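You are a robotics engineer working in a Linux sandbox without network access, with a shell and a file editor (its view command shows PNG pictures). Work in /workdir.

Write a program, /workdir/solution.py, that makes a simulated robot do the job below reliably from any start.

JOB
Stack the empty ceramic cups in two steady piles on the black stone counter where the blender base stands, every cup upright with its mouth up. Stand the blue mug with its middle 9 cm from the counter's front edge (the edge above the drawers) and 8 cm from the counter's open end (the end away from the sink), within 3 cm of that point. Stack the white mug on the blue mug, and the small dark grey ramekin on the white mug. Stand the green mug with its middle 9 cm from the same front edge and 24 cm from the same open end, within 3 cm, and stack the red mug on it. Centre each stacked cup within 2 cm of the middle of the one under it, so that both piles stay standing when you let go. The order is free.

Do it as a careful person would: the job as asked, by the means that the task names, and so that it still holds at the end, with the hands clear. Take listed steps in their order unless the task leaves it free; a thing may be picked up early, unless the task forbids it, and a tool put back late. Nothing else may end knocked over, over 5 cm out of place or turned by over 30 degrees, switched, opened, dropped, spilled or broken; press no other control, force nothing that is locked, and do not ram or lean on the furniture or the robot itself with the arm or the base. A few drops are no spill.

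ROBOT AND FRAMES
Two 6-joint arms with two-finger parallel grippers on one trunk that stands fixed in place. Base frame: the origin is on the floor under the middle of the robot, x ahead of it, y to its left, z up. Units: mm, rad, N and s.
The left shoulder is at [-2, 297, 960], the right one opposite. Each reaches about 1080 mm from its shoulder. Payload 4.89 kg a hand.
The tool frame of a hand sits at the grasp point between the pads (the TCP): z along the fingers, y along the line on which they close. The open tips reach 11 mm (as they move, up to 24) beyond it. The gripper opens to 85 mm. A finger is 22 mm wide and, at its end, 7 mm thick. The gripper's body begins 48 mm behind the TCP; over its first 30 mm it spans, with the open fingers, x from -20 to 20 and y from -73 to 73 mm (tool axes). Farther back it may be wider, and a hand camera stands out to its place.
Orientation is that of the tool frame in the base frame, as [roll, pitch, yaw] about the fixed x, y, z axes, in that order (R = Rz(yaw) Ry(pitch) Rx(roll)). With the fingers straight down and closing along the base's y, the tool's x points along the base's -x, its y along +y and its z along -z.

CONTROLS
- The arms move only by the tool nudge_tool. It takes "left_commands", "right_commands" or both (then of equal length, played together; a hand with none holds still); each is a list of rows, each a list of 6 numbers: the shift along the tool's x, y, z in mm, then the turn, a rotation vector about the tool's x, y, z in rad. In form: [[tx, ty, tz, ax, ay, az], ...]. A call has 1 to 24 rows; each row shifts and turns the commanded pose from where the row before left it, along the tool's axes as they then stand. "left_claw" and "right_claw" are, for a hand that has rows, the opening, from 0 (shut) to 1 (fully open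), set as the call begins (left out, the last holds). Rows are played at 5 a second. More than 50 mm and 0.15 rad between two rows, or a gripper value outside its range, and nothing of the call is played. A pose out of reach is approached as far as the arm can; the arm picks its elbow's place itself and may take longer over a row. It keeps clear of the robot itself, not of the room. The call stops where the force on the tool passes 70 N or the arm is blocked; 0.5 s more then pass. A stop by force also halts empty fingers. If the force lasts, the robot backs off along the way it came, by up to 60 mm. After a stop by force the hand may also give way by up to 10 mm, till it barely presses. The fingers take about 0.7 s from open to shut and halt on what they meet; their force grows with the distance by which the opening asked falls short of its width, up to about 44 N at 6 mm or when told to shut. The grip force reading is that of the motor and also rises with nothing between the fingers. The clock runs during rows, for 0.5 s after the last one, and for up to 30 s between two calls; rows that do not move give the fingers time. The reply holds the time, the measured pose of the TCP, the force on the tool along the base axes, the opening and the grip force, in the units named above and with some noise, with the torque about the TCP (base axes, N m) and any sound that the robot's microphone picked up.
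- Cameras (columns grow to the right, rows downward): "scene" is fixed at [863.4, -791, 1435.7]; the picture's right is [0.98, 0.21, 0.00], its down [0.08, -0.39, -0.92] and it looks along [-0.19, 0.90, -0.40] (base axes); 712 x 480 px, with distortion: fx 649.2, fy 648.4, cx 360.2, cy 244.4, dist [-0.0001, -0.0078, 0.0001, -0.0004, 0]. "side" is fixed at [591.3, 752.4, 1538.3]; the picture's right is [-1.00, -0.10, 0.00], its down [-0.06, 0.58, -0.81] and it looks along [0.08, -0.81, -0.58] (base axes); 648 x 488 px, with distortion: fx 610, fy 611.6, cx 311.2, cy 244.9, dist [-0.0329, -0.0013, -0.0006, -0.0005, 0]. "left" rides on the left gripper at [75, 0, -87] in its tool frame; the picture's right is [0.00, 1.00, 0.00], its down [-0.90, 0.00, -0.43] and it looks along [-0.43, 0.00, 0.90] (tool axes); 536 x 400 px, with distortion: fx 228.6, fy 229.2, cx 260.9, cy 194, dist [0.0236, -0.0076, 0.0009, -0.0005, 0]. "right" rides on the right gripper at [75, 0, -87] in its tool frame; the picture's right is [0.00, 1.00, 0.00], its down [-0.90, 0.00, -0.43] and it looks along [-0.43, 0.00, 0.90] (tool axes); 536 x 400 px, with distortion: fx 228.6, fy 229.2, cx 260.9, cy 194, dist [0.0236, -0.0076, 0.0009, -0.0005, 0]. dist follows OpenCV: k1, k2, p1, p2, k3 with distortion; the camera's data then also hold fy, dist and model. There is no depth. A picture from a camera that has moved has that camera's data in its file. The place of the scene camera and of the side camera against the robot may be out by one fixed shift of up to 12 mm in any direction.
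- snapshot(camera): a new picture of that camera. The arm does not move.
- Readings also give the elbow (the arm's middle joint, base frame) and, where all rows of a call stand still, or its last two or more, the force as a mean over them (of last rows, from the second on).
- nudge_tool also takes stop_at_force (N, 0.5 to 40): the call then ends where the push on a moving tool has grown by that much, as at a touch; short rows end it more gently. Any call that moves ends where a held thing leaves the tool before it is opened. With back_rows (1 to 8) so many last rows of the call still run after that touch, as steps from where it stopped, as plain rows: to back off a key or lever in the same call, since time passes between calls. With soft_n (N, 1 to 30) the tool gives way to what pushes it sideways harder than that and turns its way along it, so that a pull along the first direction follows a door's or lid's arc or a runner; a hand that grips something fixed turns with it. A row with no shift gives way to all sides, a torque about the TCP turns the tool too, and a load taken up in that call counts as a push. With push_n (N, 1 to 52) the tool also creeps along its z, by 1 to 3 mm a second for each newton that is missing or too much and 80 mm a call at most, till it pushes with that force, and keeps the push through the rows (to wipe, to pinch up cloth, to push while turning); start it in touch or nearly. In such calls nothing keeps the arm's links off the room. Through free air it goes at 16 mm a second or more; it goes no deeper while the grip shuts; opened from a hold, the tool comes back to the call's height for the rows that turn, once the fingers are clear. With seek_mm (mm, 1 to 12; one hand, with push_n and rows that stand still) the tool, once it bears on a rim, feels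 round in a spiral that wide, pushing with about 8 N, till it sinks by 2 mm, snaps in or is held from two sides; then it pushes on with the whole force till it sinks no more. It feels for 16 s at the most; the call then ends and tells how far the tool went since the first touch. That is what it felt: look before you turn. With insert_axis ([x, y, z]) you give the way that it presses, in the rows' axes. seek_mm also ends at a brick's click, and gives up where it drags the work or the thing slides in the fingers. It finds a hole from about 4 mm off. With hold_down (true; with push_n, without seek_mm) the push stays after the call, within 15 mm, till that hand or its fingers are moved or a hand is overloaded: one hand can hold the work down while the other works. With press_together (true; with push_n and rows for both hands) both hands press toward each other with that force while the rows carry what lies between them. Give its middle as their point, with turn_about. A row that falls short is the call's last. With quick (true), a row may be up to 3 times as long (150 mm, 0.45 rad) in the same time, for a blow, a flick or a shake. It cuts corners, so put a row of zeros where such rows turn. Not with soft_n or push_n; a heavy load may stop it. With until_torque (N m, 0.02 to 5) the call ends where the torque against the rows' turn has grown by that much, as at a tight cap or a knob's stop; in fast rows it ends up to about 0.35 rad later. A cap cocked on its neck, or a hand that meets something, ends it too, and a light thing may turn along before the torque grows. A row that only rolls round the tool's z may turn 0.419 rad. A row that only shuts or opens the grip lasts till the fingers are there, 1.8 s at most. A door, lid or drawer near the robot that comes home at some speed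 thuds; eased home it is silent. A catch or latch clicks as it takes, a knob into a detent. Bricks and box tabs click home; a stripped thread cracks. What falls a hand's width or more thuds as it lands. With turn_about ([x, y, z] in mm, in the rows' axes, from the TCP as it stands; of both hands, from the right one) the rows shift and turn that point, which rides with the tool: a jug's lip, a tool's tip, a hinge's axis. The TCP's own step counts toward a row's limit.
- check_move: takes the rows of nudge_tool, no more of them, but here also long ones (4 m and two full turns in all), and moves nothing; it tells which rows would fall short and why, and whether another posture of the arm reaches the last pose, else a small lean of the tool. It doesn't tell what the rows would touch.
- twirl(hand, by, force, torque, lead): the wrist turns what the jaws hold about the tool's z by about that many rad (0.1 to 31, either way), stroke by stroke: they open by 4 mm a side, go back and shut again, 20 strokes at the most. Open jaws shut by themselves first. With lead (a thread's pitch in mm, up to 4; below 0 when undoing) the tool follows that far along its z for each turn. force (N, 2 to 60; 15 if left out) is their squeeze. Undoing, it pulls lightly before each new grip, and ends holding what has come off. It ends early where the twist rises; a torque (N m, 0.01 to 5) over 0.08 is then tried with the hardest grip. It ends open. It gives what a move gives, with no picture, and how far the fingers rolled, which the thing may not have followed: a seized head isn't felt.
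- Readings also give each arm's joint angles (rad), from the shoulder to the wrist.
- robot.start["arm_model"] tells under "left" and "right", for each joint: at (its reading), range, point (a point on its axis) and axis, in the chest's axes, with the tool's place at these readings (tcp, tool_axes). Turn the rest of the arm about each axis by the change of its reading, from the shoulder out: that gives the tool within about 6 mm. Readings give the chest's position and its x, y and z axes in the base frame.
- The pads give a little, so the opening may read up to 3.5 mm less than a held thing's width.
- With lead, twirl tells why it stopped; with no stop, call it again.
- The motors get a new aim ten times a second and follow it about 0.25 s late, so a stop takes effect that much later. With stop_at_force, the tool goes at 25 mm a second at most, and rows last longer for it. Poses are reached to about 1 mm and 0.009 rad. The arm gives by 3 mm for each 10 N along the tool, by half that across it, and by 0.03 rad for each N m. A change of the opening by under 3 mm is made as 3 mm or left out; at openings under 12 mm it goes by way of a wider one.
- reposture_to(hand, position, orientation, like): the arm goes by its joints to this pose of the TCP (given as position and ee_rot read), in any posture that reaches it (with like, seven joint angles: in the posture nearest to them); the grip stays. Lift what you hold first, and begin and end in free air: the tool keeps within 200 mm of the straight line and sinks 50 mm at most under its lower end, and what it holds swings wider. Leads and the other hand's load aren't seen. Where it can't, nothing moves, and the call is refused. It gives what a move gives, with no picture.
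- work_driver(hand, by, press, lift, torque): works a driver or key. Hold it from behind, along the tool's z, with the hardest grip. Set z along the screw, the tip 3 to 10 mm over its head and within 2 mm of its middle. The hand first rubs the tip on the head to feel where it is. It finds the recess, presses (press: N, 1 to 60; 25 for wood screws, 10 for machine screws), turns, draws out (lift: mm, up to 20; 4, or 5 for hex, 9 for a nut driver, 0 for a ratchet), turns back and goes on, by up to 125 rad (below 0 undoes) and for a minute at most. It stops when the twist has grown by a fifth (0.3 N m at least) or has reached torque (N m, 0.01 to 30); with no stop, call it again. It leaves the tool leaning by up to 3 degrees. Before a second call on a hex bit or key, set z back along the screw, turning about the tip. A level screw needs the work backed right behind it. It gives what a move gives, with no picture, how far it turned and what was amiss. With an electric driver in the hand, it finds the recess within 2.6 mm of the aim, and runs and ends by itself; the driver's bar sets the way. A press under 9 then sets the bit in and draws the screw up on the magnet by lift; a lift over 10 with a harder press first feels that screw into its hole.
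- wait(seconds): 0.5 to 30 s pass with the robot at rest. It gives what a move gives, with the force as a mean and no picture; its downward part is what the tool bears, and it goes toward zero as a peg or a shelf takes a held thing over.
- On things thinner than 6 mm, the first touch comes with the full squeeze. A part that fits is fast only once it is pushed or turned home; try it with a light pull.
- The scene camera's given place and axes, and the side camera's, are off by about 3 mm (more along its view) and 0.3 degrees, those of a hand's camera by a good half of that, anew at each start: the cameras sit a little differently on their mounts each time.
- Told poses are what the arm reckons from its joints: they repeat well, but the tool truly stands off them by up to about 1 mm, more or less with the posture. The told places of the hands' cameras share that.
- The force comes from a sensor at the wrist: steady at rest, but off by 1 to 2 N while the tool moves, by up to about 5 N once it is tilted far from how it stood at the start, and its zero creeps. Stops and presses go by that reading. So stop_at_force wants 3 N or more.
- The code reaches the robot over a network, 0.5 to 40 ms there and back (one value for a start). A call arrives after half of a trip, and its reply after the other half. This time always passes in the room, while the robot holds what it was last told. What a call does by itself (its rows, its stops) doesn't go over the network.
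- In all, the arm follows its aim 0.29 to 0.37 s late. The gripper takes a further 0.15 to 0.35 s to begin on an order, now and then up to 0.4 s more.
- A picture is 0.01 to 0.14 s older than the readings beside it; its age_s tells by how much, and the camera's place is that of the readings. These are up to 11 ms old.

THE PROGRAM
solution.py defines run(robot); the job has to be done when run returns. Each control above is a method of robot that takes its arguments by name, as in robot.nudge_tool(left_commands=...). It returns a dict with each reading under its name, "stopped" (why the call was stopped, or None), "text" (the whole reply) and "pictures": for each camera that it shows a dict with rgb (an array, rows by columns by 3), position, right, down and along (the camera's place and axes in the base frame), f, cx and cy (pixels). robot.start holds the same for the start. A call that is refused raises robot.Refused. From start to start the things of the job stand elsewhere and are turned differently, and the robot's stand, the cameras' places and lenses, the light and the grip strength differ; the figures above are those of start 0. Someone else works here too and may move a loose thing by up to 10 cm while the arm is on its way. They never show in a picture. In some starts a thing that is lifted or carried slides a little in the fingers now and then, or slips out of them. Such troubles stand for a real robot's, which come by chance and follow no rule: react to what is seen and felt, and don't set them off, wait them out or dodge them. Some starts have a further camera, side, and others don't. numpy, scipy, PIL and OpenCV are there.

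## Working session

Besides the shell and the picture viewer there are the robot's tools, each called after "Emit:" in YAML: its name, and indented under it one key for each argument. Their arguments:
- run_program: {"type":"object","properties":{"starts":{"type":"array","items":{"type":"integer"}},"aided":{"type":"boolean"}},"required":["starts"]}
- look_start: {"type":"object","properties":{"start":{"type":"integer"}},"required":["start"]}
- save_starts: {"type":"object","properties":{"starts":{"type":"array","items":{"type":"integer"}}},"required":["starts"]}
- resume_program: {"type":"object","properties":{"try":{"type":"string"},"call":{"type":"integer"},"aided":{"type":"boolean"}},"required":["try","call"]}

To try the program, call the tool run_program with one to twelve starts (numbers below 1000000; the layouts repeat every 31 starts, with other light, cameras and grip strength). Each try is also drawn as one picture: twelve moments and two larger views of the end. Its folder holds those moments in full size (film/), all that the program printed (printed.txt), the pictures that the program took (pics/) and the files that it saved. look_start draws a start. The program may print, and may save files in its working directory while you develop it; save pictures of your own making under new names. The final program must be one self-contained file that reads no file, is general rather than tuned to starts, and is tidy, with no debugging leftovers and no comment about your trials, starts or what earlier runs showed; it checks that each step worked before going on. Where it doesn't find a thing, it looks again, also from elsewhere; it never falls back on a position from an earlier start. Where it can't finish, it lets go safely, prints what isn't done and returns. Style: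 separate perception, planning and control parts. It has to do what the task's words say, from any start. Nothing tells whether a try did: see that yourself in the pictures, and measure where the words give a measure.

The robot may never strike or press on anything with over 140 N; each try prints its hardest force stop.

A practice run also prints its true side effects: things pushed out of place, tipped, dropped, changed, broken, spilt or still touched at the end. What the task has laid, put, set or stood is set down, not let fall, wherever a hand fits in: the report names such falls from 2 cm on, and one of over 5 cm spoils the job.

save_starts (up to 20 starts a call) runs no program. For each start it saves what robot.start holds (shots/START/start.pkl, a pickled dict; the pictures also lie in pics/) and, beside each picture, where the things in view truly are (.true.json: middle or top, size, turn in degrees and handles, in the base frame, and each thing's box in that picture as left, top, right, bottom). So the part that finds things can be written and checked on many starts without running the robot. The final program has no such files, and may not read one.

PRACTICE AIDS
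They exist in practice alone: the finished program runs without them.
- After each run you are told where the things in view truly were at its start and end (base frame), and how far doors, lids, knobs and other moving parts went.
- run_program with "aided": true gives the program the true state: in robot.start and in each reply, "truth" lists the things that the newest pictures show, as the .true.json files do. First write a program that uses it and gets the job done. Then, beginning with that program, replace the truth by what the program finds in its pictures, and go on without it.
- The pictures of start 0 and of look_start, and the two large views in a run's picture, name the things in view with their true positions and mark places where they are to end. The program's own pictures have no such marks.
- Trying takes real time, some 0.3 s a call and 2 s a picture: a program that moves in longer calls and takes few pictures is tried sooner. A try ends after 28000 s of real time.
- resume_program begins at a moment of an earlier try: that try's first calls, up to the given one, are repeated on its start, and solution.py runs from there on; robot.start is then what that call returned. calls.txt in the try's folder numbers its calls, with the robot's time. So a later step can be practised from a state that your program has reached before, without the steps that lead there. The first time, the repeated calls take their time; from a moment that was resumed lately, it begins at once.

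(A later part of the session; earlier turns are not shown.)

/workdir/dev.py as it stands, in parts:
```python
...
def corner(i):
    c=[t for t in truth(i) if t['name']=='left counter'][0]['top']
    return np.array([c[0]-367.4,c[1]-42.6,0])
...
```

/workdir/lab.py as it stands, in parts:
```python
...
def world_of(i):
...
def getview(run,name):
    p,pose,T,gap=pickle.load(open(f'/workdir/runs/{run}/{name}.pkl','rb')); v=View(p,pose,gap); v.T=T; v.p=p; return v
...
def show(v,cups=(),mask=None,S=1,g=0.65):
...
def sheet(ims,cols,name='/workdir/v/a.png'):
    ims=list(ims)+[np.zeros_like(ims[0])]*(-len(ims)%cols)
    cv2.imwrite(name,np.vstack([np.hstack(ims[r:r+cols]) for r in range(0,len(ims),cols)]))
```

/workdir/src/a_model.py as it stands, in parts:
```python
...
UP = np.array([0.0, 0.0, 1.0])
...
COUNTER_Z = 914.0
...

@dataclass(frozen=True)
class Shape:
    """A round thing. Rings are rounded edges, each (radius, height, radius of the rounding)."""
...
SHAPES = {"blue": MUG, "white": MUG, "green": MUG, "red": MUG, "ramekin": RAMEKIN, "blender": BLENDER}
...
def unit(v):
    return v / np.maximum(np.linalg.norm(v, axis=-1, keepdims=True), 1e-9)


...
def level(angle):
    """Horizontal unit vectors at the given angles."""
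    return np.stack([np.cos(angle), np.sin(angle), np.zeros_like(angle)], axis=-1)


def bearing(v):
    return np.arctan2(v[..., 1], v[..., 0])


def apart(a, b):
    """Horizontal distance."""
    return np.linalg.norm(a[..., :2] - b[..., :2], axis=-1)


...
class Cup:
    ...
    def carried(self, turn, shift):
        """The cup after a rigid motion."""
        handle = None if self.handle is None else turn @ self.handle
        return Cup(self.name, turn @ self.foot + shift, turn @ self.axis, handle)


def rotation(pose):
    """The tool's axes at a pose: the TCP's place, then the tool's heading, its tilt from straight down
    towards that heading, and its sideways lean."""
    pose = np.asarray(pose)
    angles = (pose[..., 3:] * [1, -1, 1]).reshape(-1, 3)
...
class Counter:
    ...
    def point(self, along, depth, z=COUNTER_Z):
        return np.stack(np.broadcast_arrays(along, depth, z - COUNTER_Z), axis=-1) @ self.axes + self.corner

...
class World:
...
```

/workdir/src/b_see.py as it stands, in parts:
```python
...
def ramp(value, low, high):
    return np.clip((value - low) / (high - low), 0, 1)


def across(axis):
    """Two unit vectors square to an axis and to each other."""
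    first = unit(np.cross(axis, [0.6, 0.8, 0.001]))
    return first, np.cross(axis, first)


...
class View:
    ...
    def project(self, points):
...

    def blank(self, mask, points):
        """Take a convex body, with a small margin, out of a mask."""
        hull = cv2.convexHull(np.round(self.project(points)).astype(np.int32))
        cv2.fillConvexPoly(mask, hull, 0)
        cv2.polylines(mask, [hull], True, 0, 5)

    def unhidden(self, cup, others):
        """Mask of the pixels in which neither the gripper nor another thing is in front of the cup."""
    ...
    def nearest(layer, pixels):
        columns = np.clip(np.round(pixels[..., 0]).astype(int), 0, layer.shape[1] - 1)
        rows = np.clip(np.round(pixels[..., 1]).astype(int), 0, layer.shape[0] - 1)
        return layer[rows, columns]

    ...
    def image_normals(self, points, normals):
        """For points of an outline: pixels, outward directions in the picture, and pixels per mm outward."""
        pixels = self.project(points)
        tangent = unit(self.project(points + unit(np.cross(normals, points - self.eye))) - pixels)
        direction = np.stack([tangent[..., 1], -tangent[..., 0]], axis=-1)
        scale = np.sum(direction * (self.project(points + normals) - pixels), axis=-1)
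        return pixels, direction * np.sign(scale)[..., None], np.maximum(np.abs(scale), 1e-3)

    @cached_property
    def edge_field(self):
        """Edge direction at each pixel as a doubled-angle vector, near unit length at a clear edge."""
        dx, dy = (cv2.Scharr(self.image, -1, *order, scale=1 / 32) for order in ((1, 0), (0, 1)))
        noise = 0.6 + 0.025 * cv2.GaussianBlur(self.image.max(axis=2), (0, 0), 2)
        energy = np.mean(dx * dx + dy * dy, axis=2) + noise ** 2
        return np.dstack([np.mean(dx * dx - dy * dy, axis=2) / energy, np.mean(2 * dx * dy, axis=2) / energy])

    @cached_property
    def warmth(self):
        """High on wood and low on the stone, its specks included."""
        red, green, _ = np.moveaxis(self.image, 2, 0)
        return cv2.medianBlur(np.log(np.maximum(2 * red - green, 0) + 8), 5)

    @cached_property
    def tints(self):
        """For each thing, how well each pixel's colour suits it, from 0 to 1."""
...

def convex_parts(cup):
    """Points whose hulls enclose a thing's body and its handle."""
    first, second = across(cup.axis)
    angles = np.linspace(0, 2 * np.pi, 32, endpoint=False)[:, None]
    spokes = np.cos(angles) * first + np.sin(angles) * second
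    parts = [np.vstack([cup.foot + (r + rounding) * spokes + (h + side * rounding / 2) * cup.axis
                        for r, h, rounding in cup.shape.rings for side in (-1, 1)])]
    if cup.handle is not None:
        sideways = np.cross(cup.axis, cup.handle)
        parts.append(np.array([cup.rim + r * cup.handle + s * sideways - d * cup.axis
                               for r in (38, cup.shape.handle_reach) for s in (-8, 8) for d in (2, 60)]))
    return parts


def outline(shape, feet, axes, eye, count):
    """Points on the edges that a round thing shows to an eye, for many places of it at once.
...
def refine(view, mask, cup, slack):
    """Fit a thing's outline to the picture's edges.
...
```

```bash
cd /workdir; cat > src/b2_find.py <<'E'
def lattice(*ranges):
    """All combinations of the values in the ranges, one a row."""
    return np.stack(np.meshgrid(*ranges, indexing="ij"), axis=-1).reshape(-1, len(ranges))


def corner_contrast(views, trials, margin):
    """For each trial (x, y, direction of the front edge): how clearly both edges part dark stone from wood."""
    corners = np.c_[trials[:, :2], np.full(len(trials), COUNTER_Z)][:, None]
    along, inward = level(trials[:, 2:]), level(trials[:, 2:] + np.pi / 2)
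    run = np.linspace(20, 360, 18)[:, None]
    edges = []
    for way, normal in ((along, inward), (inward, along)):
        total, count = 0.0, 2.0
        for view in views:
            inside, outside = (view.project(corners + run * way + side * margin * normal) for side in (1, -1))
            seen = view.nearest(view.clear, inside) & view.nearest(view.clear, outside)
            step = view.nearest(view.warmth, outside) - view.nearest(view.warmth, inside)
            total, count = total + np.sum(seen * np.tanh(1.5 * step), axis=1), count + seen.sum(axis=1)
        edges.append(total / count)
    return np.sqrt(np.prod(np.maximum(edges, 0), axis=0))


def find_counter(views, near=None):
    """The counter's corner between its front edge and its open end, or None."""
    if near is None:
        trials = lattice(np.arange(100, 700, 24), np.arange(-400, 400, 24), np.radians(np.arange(-130, 40, 6)))
        best = trials[np.argmax(corner_contrast(views, trials, 24))]
    else:
        best = np.r_[near.corner[:2], bearing(near.along)]
    for margin in (18, 9, 4):
        trials = best + lattice(*[np.arange(-6, 7)] * 3) * margin * [1 / 3, 1 / 3, 1 / 900]
        contrast = corner_contrast(views, trials, margin)
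        best = trials[contrast > contrast.max() - 0.02].mean(axis=0)
    if corner_contrast(views, best[None], 16)[0] < 0.4:
        return None
    return Counter(np.r_[best[:2], COUNTER_Z], level(best[2]))


def glaze_share(view, mask, name, feet, axes):
    """For each place of a thing: how much of its lip and its outer wall, as far as seen, has its colour."""
    shape = SHAPES[name]
    first, second = across(axes)
    angles = np.linspace(0, 2 * np.pi, 16, endpoint=False)[:, None]
    spokes = np.cos(angles) * first[:, None] + np.sin(angles) * second[:, None]
    total, count = 0.0, 1.0
    for share in (0.3, 0.65, 1.0):
        points = feet[:, None] + shape.rings[-1][0] * spokes + share * shape.height * axes[:, None]
        pixels = view.project(points)
        facing = np.sum(unit(view.eye - points) * spokes, axis=2) > (0.2 if share < 1 else -1)
        seen = facing * view.nearest(mask, pixels)
        tint = view.nearest(view.spread_tints[name], pixels)
        total, count = total + np.sum(seen * tint, axis=1), count + seen.sum(axis=1)
    return total / count


def edge_share(view, mask, name, feet, axes):
    """For each place of a thing: how well its outline follows the picture's edges, give or take two pixels."""
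    points, normals, valid, _ = outline(SHAPES[name], feet, axes, view.eye, 24)
    pixels, directions, _ = view.image_normals(points, normals)
    seen = valid * view.nearest(mask, pixels)
    doubled = np.stack([directions[..., 0] ** 2 - directions[..., 1] ** 2, 2 * np.prod(directions, axis=-1)], axis=-1)
    return np.sum(seen * np.sum(doubled * view.nearest(view.edge_field, pixels), axis=-1), axis=1) / (seen.sum(axis=1) + 12)


def best_fit(view, others, like, feet, axes, slack, tries=5):
    """Of many trial places, refine the likeliest few. Returns the best fit and its quality from 0 to 1."""
    mask = view.unhidden(like, others)
    glaze = glaze_share(view, mask, like.name, feet, axes)
    feet, axes, glaze = feet[glaze > 0.3], axes[glaze > 0.3], glaze[glaze > 0.3]
    best = like, 0.0
    if not len(feet):
        return best
    merit = glaze * edge_share(view, mask, like.name, feet, axes)
    ends = view.project(np.stack([feet, feet + like.shape.height * axes], axis=1))
    for _ in range(tries):
        i = np.argmax(merit)
        if merit[i] <= 0:
            break
        trial = like.stood(feet[i], axes[i])
        mask = view.unhidden(trial, others)
        cup, agreement = refine(view, mask, trial, slack)
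        quality = agreement * ramp(glaze_share(view, mask, cup.name, cup.foot[None], cup.axis[None])[0], 0.2, 0.6)
        if quality > best[1]:
            best = cup, quality
        merit[np.abs(ends - ends[i]).max(axis=(1, 2)) < 5] = 0
    return best


def find_standing(view, world, name, near=None, within=0.0):
    """Look for a thing that stands on the counter, anywhere or near a point."""
    shape = SHAPES[name]
    rims = view.plane_points(COUNTER_Z + shape.height, spacing=3)
    feet = rims - UP * shape.height
    local = world.counter.local(feet)
    possible = (local[:, 0] > 10) & (local[:, 0] < 700) & (local[:, 1] > 10) & (local[:, 1] < 600)
    if near is not None:
        possible &= apart(feet, near) < within
    others = [cup for cup in world.cups.values() if cup.name != name]
    for other in others:
        if other.foot[2] < COUNTER_Z + 10:
            possible &= apart(feet, other.foot) > shape.radius + other.shape.radius - 15
    feet = feet[possible]
    like = Cup(name, view.eye if near is None else near)
    return best_fit(view, others, like, feet, np.tile(UP, (len(feet), 1)), STANDING)

STANDING = (10.0, 1.5, 0.003)
E
python - <<'E'
s=open('/workdir/src/b_see.py').read()
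s=s.replace('''        return np.dstack([np.mean(dx * dx - dy * dy, axis=2) / energy, np.mean(2 * dx * dy, axis=2) / energy])
''','''        doubled = np.dstack([np.mean(dx * dx - dy * dy, axis=2), np.mean(2 * dx * dy, axis=2)])
        return cv2.GaussianBlur(doubled / energy[..., None], (0, 0), 1.2)
''')
s=s.replace('''    def blank(self, mask, points):''','''    def plane_points(self, z, spacing):
        """Points of a level plane that lie about `spacing` pixels apart in the picture."""
        rows, columns = self.clear.shape
        pixels = lattice(np.arange(0, columns, spacing), np.arange(0, rows, spacing))
        rays = np.c_[(pixels - self.centre) / self.focal, np.ones(len(pixels))] @ self.axes
        rays = rays[rays[:, 2] < -0.1]
        return self.eye + rays * (z - self.eye[2]) / rays[:, 2:]

    def blank(self, mask, points):''')
s=s.replace('''

def convex_parts(cup):''','''
    @cached_property
    def spread_tints(self):
        return {name: cv2.dilate(tint, np.ones((5, 5))) for name, tint in self.tints.items()}


def convex_parts(cup):''')
open('/workdir/src/b_see.py','w').write(s)
s=open('/workdir/src/a_model.py').read()
s=s.replace('''        return Cup(self.name, turn @ self.foot + shift, turn @ self.axis, handle)
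''','''        return Cup(self.name, turn @ self.foot + shift, turn @ self.axis, handle)

    def stood(self, foot, axis=UP):
        """The cup at another place, turned no more than the new axis needs."""
        turn = swing(self.axis, axis)
        return self.carried(turn, foot - turn @ self.foot)
''')
s=s.replace('''@dataclass
class Cup:''','''def swing(a, b):
    """The least rotation that takes one unit vector to another."""
    return Rotation.from_rotvec(unit(np.cross(a, b)) * np.arccos(np.clip(a @ b, -1, 1))).as_matrix()


@dataclass
class Cup:''')
open('/workdir/src/a_model.py','w').write(s)
E
cat > t3.py <<'E'
exec(open('lab.py').read())
import warnings
for i in range(1,9):
  W=world_of(i)
  for vn in ('first_left','first_right','edge','survey1','survey2'):
    v=getview(f'004_start{i}',vn); out=[]; t=time.time()
    for n in SHAPES:
        c,q=find_standing(v,World(W.counter),n)
        e=apart(c.foot,W.cups[n].foot)
        out.append(f'{n[:4]} {q:.2f} {e:5.1f}'+('!' if e>12 and q>.5 else ' '))
    print(i,f'{vn:12}',' | '.join(out),round(time.time()-t,1))
E
python t3.py
```

```text
1 first_left   blue 0.78   4.7  | whit 0.63 186.4! | gree 0.76  17.0! | red 0.72  80.2! | rame 0.98   0.2  | blen 0.63   3.3  1.2
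1 first_right  blue 0.77   2.9  | whit 0.87   3.2  | gree 0.89  51.5! | red 0.74  58.2! | rame 0.63 215.8! | blen 0.68  30.8! 1.2
1 edge         blue 0.78   3.0  | whit 0.95   3.3  | gree 0.90   3.2  | red 0.88  88.6! | rame 0.38 356.3  | blen 0.74   4.4  3.4
1 survey1      blue 0.65   3.8  | whit 0.98   3.7  | gree 0.76   4.7  | red 0.80   4.1  | rame 0.47 485.5  | blen 0.57   6.2  3.3
1 survey2      blue 0.00 442.6  | whit 0.75 231.7! | gree 0.00 574.9  | red 0.93   3.5  | rame 0.74   2.2  | blen 0.65 490.3! 1.7
2 first_left   blue 0.89   3.3  | whit 0.58 189.7! | gree 0.81   4.0  | red 0.60   2.8  | rame 0.95 410.9! | blen 0.65   2.7  1.1
2 first_right  blue 0.85   3.1  | whit 0.81   2.9  | gree 0.79  43.1! | red 0.80  78.0! | rame 0.47 484.8  | blen 0.74  33.9! 1.2
2 edge         blue 0.84   2.5  | whit 0.96   3.6  | gree 0.87   2.0  | red 0.91   2.4  | rame 0.41 571.2  | blen 0.76   2.5  3.4
2 survey1      blue 0.78   3.7  | whit 0.98   3.9  | gree 0.76   2.5  | red 0.71   4.3  | rame 0.44 499.7  | blen 0.53   5.5  3.5
2 survey2      blue 0.00 441.6  | whit 0.51   0.9  | gree 0.31  66.1  | red 0.81   1.5  | rame 0.73   0.8  | blen 0.58   0.5  1.7
3 first_left   blue 0.89   2.3  | whit 0.64 214.4! | gree 0.72  49.3! | red 0.74  72.4! | rame 0.81   2.3  | blen 0.64   0.9  1.2
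3 first_right  blue 0.81   2.5  | whit 0.91   1.5  | gree 0.84   3.0  | red 0.87   5.8  | rame 0.52 486.6! | blen 0.68  32.2! 1.2
3 edge         blue 0.84   1.4  | whit 0.95   0.9  | gree 0.72   1.7  | red 0.87   0.6  | rame 0.39 369.0  | blen 0.72   1.8  3.5
3 survey1      blue 0.78   0.8  | whit 0.95   0.7  | gree 0.72   1.4  | red 0.86   1.1  | rame 0.50 348.9! | blen 0.56   1.6  3.6
3 survey2      blue 0.00 440.4  | whit 0.77 251.6! | gree 0.00 564.0  | red 0.89   2.3  | rame 0.77   0.9  | blen 0.60   1.5  1.7
4 first_left   blue 0.94   4.8  | whit 0.74  46.6! | gree 0.00 786.9  | red 0.37  60.8  | rame 0.64  76.0! | blen 0.63 219.9! 0.8
4 first_right  blue 0.98   2.6  | whit 0.83   2.5  | gree 0.85  52.4! | red 0.82   4.4  | rame 1.00 387.5! | blen 0.55 222.1! 0.9
4 edge         blue 0.50   1.4  | whit 0.93   1.9  | gree 0.59   2.9  | red 0.81  84.4! | rame 1.00  42.8! | blen 0.71   1.4  3.3
4 survey1      blue 0.42   0.8  | whit 0.95   1.5  | gree 0.67   1.4  | red 0.78   1.9  | rame 0.45   5.2  | blen 0.53   2.7  3.3
4 survey2      blue 0.36 116.4  | whit 0.69 195.2! | gree 0.00 584.7  | red 0.89   4.0  | rame 0.75   3.0  | blen 0.57   3.6  1.6
5 first_left   blue 0.85   1.6  | whit 0.80 207.6! | gree 0.85  21.3! | red 0.62  87.8! | rame 0.96 469.9! | blen 0.53 304.9! 0.8
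5 first_right  blue 0.69   5.5  | whit 0.80   4.9  | gree 0.70  25.9! | red 0.61  16.8! | rame 0.80 189.6! | blen 0.61 408.5! 1.0
5 edge         blue 0.48   2.3  | whit 0.93   2.0  | gree 0.73   5.2  | red 0.78   5.9  | rame 0.37 370.7  | blen 0.66   1.2  3.3
5 survey1      blue 0.41   1.3  | whit 0.84   0.4  | gree 0.49   3.4  | red 0.80   4.4  | rame 0.39 343.0  | blen 0.54   5.0  3.4
5 survey2      blue 0.00 440.2  | whit 0.73 214.6! | gree 0.00 560.7  | red 0.94   0.6  | rame 0.64   1.1  | blen 0.57   3.3  1.7
6 first_left   blue 0.63   5.8  | whit 0.71 197.6! | gree 0.69  72.1! | red 0.66  86.4! | rame 0.79   6.1  | blen 0.81 226.0! 1.1
6 first_right  blue 0.60   6.5  | whit 0.78   4.5  | gree 0.86   7.3  | red 0.74   5.7  | rame 0.50 732.1! | blen 0.78  12.7! 1.1
6 edge         blue 0.49   2.5  | whit 0.92   1.3  | gree 0.68   4.7  | red 0.78   4.3  | rame 0.80  35.7! | blen 0.76 142.8! 3.3
6 survey1      blue 0.41   2.3  | whit 0.98   0.2  | gree 0.53   3.3  | red 0.79   4.3  | rame 0.52   2.7  | blen 0.54   3.3  3.3
6 survey2      blue 0.00 442.2  | whit 0.68 247.9! | gree 0.00 554.6  | red 0.93   4.7  | rame 0.78   3.4  | blen 0.56   3.7  1.6
7 first_left   blue 0.95   6.4  | whit 0.84 266.3! | gree 0.00 737.6  | red 0.61  49.6! | rame 0.79 423.6! | blen 0.72 207.7! 0.9
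7 first_right  blue 0.86   6.5  | whit 0.80   4.1  | gree 0.80  38.9! | red 0.35  41.7  | rame 0.66 309.5! | blen 0.72 561.2! 0.9
7 edge         blue 0.86   1.1  | whit 0.94   1.5  | gree 0.83   1.6  | red 0.84   1.8  | rame 0.46 341.1  | blen 0.74   1.4  3.3
7 survey1      blue 0.75   2.8  | whit 0.97   2.1  | gree 0.84   2.8  | red 0.83   4.1  | rame 0.45 503.0  | blen 0.56   4.9  3.4
7 survey2      blue 0.00 441.6  | whit 0.58 238.4! | gree 0.00 576.6  | red 0.92   4.5  | rame 0.70   4.3  | blen 0.54   4.3  1.7
8 first_left   blue 0.71   0.9  | whit 0.70 249.7! | gree 0.44  27.1  | red 0.77  75.6! | rame 0.75   1.1  | blen 0.64   3.0  1.1
8 first_right  blue 0.72   3.4  | whit 0.82   1.3  | gree 0.85   2.1  | red 0.67  57.6! | rame 0.49 491.6  | blen 0.66  30.4! 1.2
8 edge         blue 0.63   1.9  | whit 0.89   1.9  | gree 0.80   1.6  | red 0.69   1.1  | rame 0.41 333.4  | blen 0.73   2.3  3.3
8 survey1      blue 0.45   2.0  | whit 0.95   1.1  | gree 0.70   0.8  | red 0.83   1.8  | rame 0.45 300.7  | blen 0.60   2.5  3.6
8 survey2      blue 0.00 427.4  | whit 0.68 264.5! | gree 0.24  36.6  | red 0.92   1.2  | rame 0.77   1.1  | blen 0.57   1.0  1.8
```

```bash
cd /workdir; cat > t4.py <<'E'
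exec(open('lab.py').read())
ims=[]
for i,vn in ((4,'survey1'),(5,'survey1'),(6,'edge'),(8,'survey1'),(8,'white_hover')):
    v=getview(f'004_start{i}',vn); T=v.tints
    ims+= [show(v),(np.dstack([T['blue'],T['green'],T['red']])*255).astype(np.uint8),(np.dstack([T['white'],T['white'],T['white']])*255).astype(np.uint8),cv2.cvtColor(np.clip(np.linalg.norm(v.edge_field,axis=2)*300,0,255).astype(np.uint8),cv2.COLOR_GRAY2BGR)]
sheet([cv2.resize(i,None,fx=.85,fy=.85) for i in ims],4)
E
python t4.py
```

```text
(no output)
```

View /workdir/v/a.png

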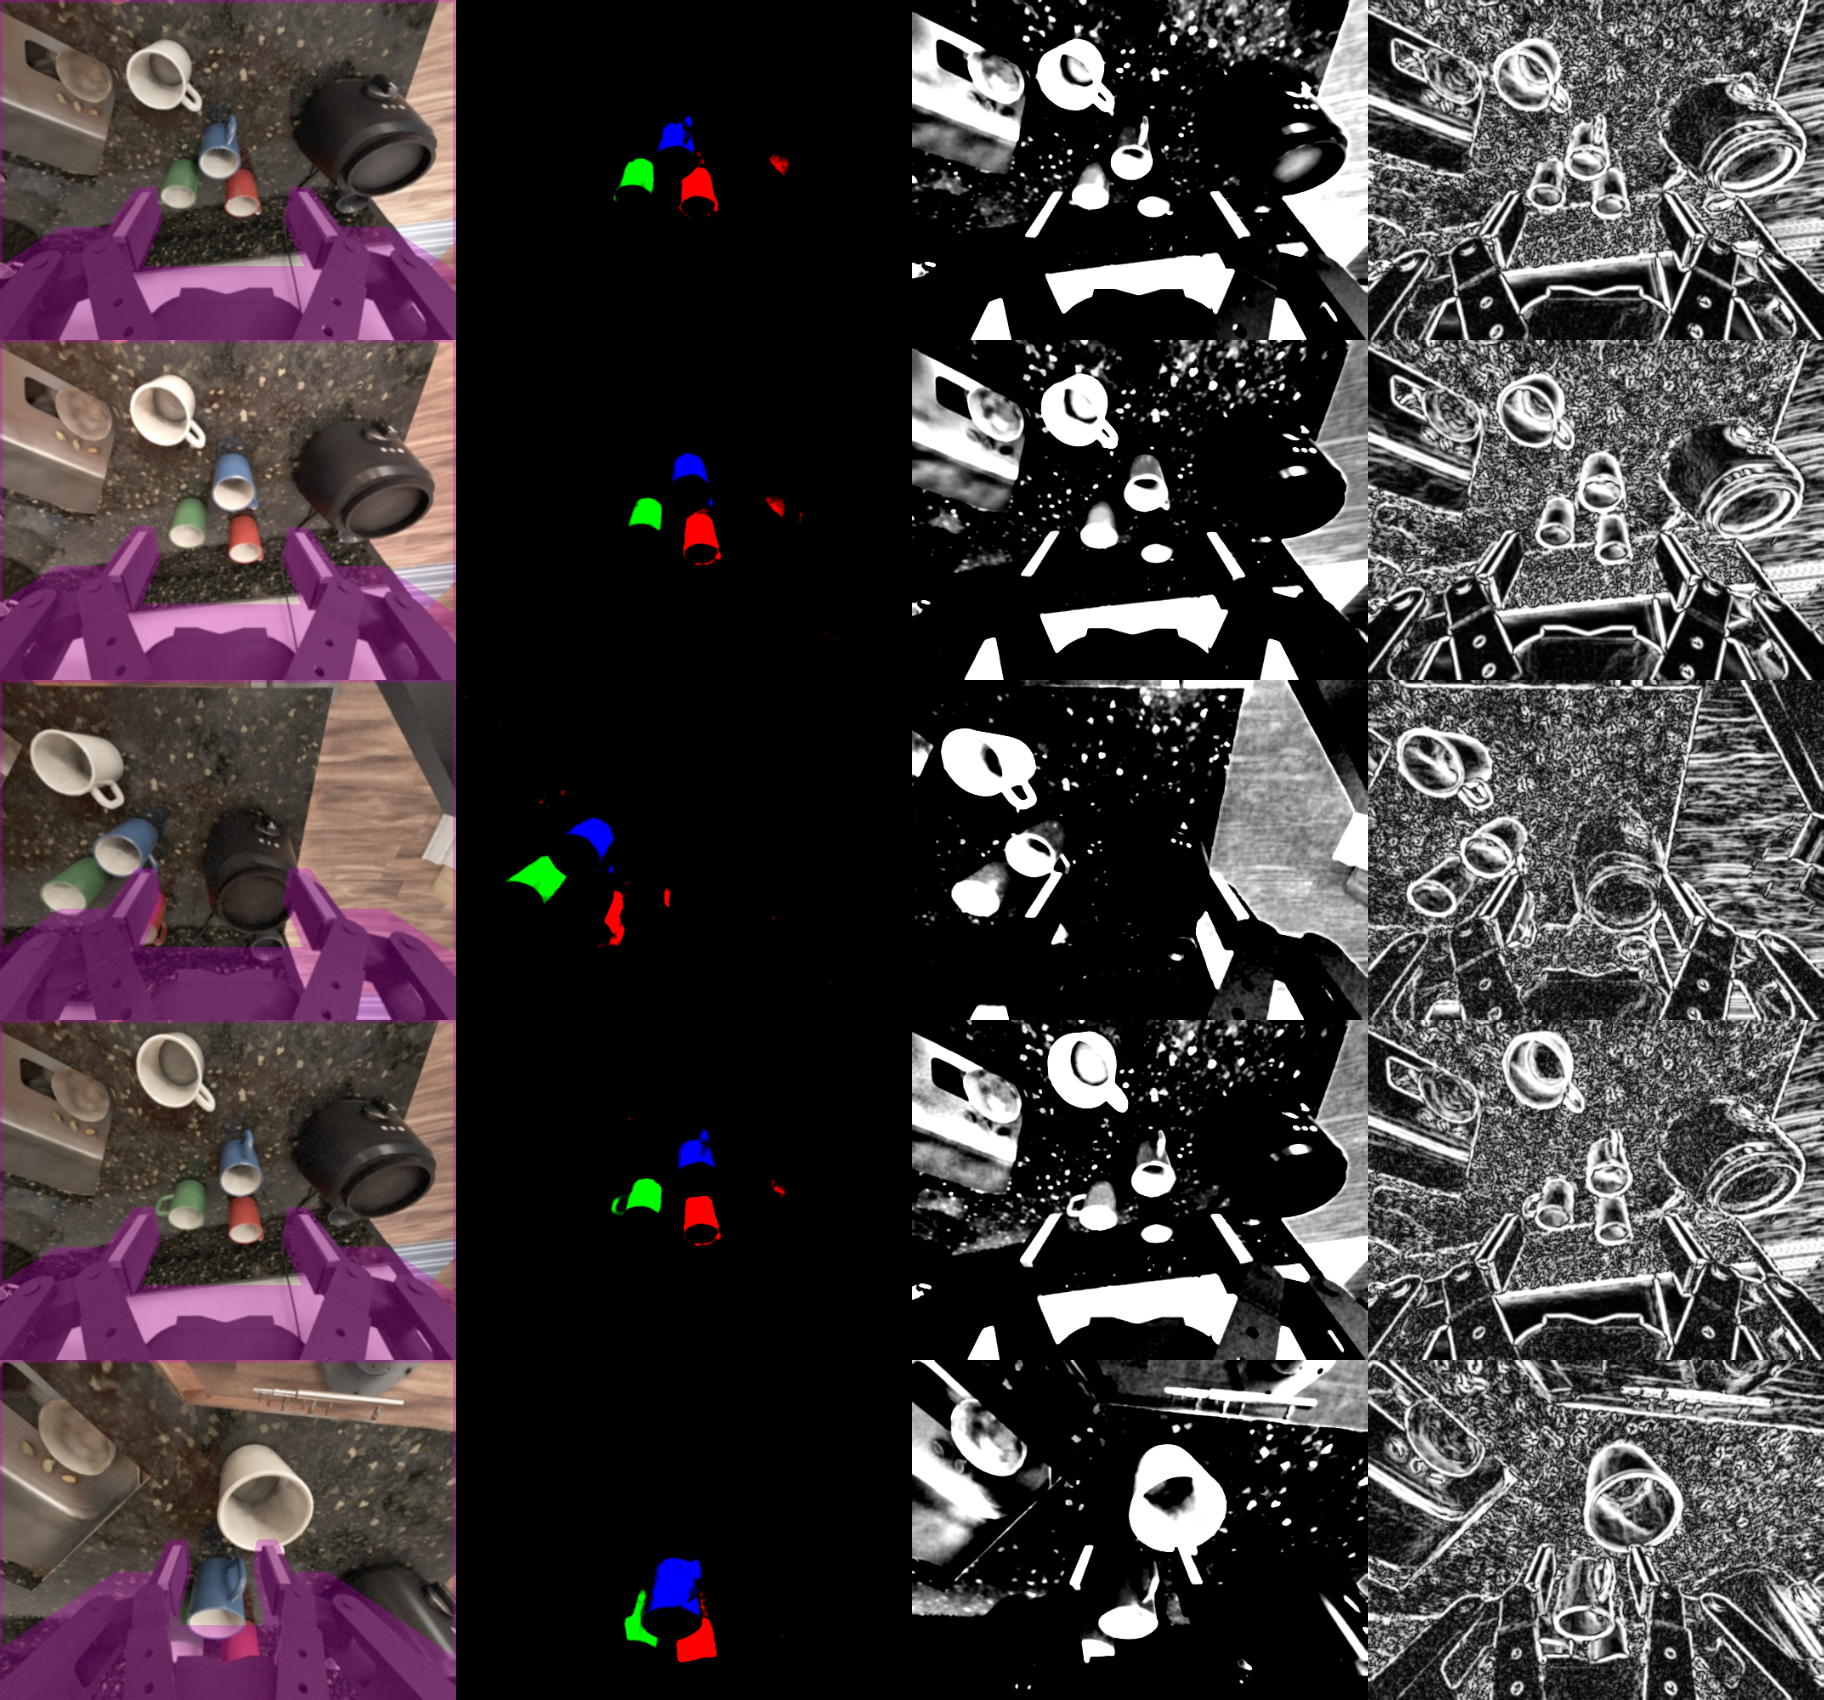

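```bash
cd /workdir; cat > t4.py <<'E'
exec(open('lab.py').read())
# colour statistics on wall / lip / inside / stone
for i in range(1,9):
  W=world_of(i)
  for vn in ('survey1',):
    v=getview(f'004_start{i}',vn); L=np.log(cv2.GaussianBlur(v.image,(0,0),1)+6)
    lum=L.mean(2); ok=v.clear>0
    dark=ok&(lum<np.percentile(lum[ok],50))
    cast=np.median((L-lum[...,None])[dark],axis=0); base=np.percentile(lum[ok],25)
    s=f'{i} cast {cast} base {base:.2f}'
    for n in ('blue','green','red','white'):
        c=W.cups[n]; d=unit((v.eye-c.foot)*[1,1,0])
        p=v.nearest(L,v.project(c.foot+39*d+UP*50)); q=v.nearest(L,v.project(c.foot-35*d+UP*75))
        s+=f' | {n} {p-p.mean()} {p.mean()-base:.1f} in {q-q.mean()} {q.mean()-base:.1f}'
    print(s)
E
python t4.py
```

```text
1 cast [ 0.12  0.01 -0.14] base 3.31 | blue [-0.36  0.02  0.34] 1.1 in [ 0.07  0.02 -0.09] 1.9 | green [-0.12  0.31 -0.19] 0.9 in [ 0.08  0.02 -0.1 ] 1.7 | red [ 0.84 -0.34 -0.5 ] 0.8 in [ 0.09  0.01 -0.1 ] 1.8 | white [ 0.05  0.01 -0.07] 2.0 in [ 0.06  0.02 -0.08] 1.9
2 cast [ 0.03 -0.   -0.03] base 3.11 | blue [-0.46 -0.01  0.47] 0.9 in [-0.  0. -0.] 1.9 | green [-0.21  0.29 -0.08] 0.8 in [ 0.    0.01 -0.01] 1.6 | red [ 0.76 -0.36 -0.39] 0.6 in [ 0.01 -0.   -0.01] 1.9 | white [ 0.01  0.   -0.01] 1.9 in [ 0.    0.01 -0.01] 2.0
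3 cast [ 0.12 -0.02 -0.12] base 3.27 | blue [-0.35 -0.02  0.37] 1.1 in [ 0.08 -0.01 -0.07] 2.0 | green [-0.1   0.28 -0.18] 0.9 in [ 0.08  0.   -0.08] 1.7 | red [ 0.84 -0.37 -0.47] 0.9 in [ 0.1  -0.01 -0.09] 1.9 | white [ 0.08 -0.01 -0.07] 1.9 in [ 0.07 -0.01 -0.07] 2.0
4 cast [ 0.14  0.   -0.16] base 3.34 | blue [-0.33 -0.01  0.33] 0.8 in [ 0.07  0.01 -0.09] 1.9 | green [-0.1  0.3 -0.2] 0.9 in [ 0.08  0.01 -0.09] 1.9 | red [ 0.86 -0.35 -0.5 ] 0.8 in [ 0.1  0.  -0.1] 1.8 | white [ 0.08  0.01 -0.08] 1.9 in [ 0.07  0.01 -0.08] 1.9
5 cast [ 0.18 -0.02 -0.17] base 3.67 | blue [-0.29 -0.01  0.3 ] 1.0 in [ 0.07  0.01 -0.08] 1.8 | green [-0.07  0.28 -0.21] 0.9 in [ 0.11  0.   -0.11] 1.7 | red [ 0.88 -0.36 -0.52] 0.6 in [ 0.11 -0.01 -0.11] 1.7 | white [ 0.03  0.02 -0.05] 1.9 in [ 0.04  0.02 -0.06] 1.9
6 cast [ 0.16  0.01 -0.17] base 3.08 | blue [-0.31 -0.01  0.32] 1.0 in [ 0.1   0.01 -0.11] 2.0 | green [-0.08  0.3  -0.22] 0.9 in [ 0.11  0.02 -0.12] 1.9 | red [ 0.88 -0.35 -0.53] 0.8 in [ 0.12  0.01 -0.13] 1.9 | white [ 0.1   0.01 -0.11] 2.0 in [ 0.1   0.01 -0.11] 2.0
7 cast [ 0.07 -0.   -0.08] base 3.34 | blue [-0.4  0.   0.4] 0.9 in [ 0.03  0.01 -0.04] 1.9 | green [-0.17  0.3  -0.13] 0.9 in [ 0.03  0.02 -0.05] 1.7 | red [ 0.76 -0.34 -0.42] 0.7 in [ 0.05  0.   -0.05] 1.8 | white [ 0.04  0.   -0.04] 1.8 in [ 0.03  0.01 -0.04] 1.9
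8 cast [ 0.15  0.01 -0.18] base 3.26 | blue [-0.3 -0.   0.3] 0.9 in [ 0.1   0.02 -0.12] 1.9 | green [-0.08  0.31 -0.23] 1.1 in [ 0.09  0.02 -0.12] 1.9 | red [ 0.86 -0.33 -0.53] 0.8 in [ 0.12  0.01 -0.13] 1.9 | white [ 0.1   0.02 -0.11] 1.8 in [ 0.1   0.02 -0.11] 2.0
```

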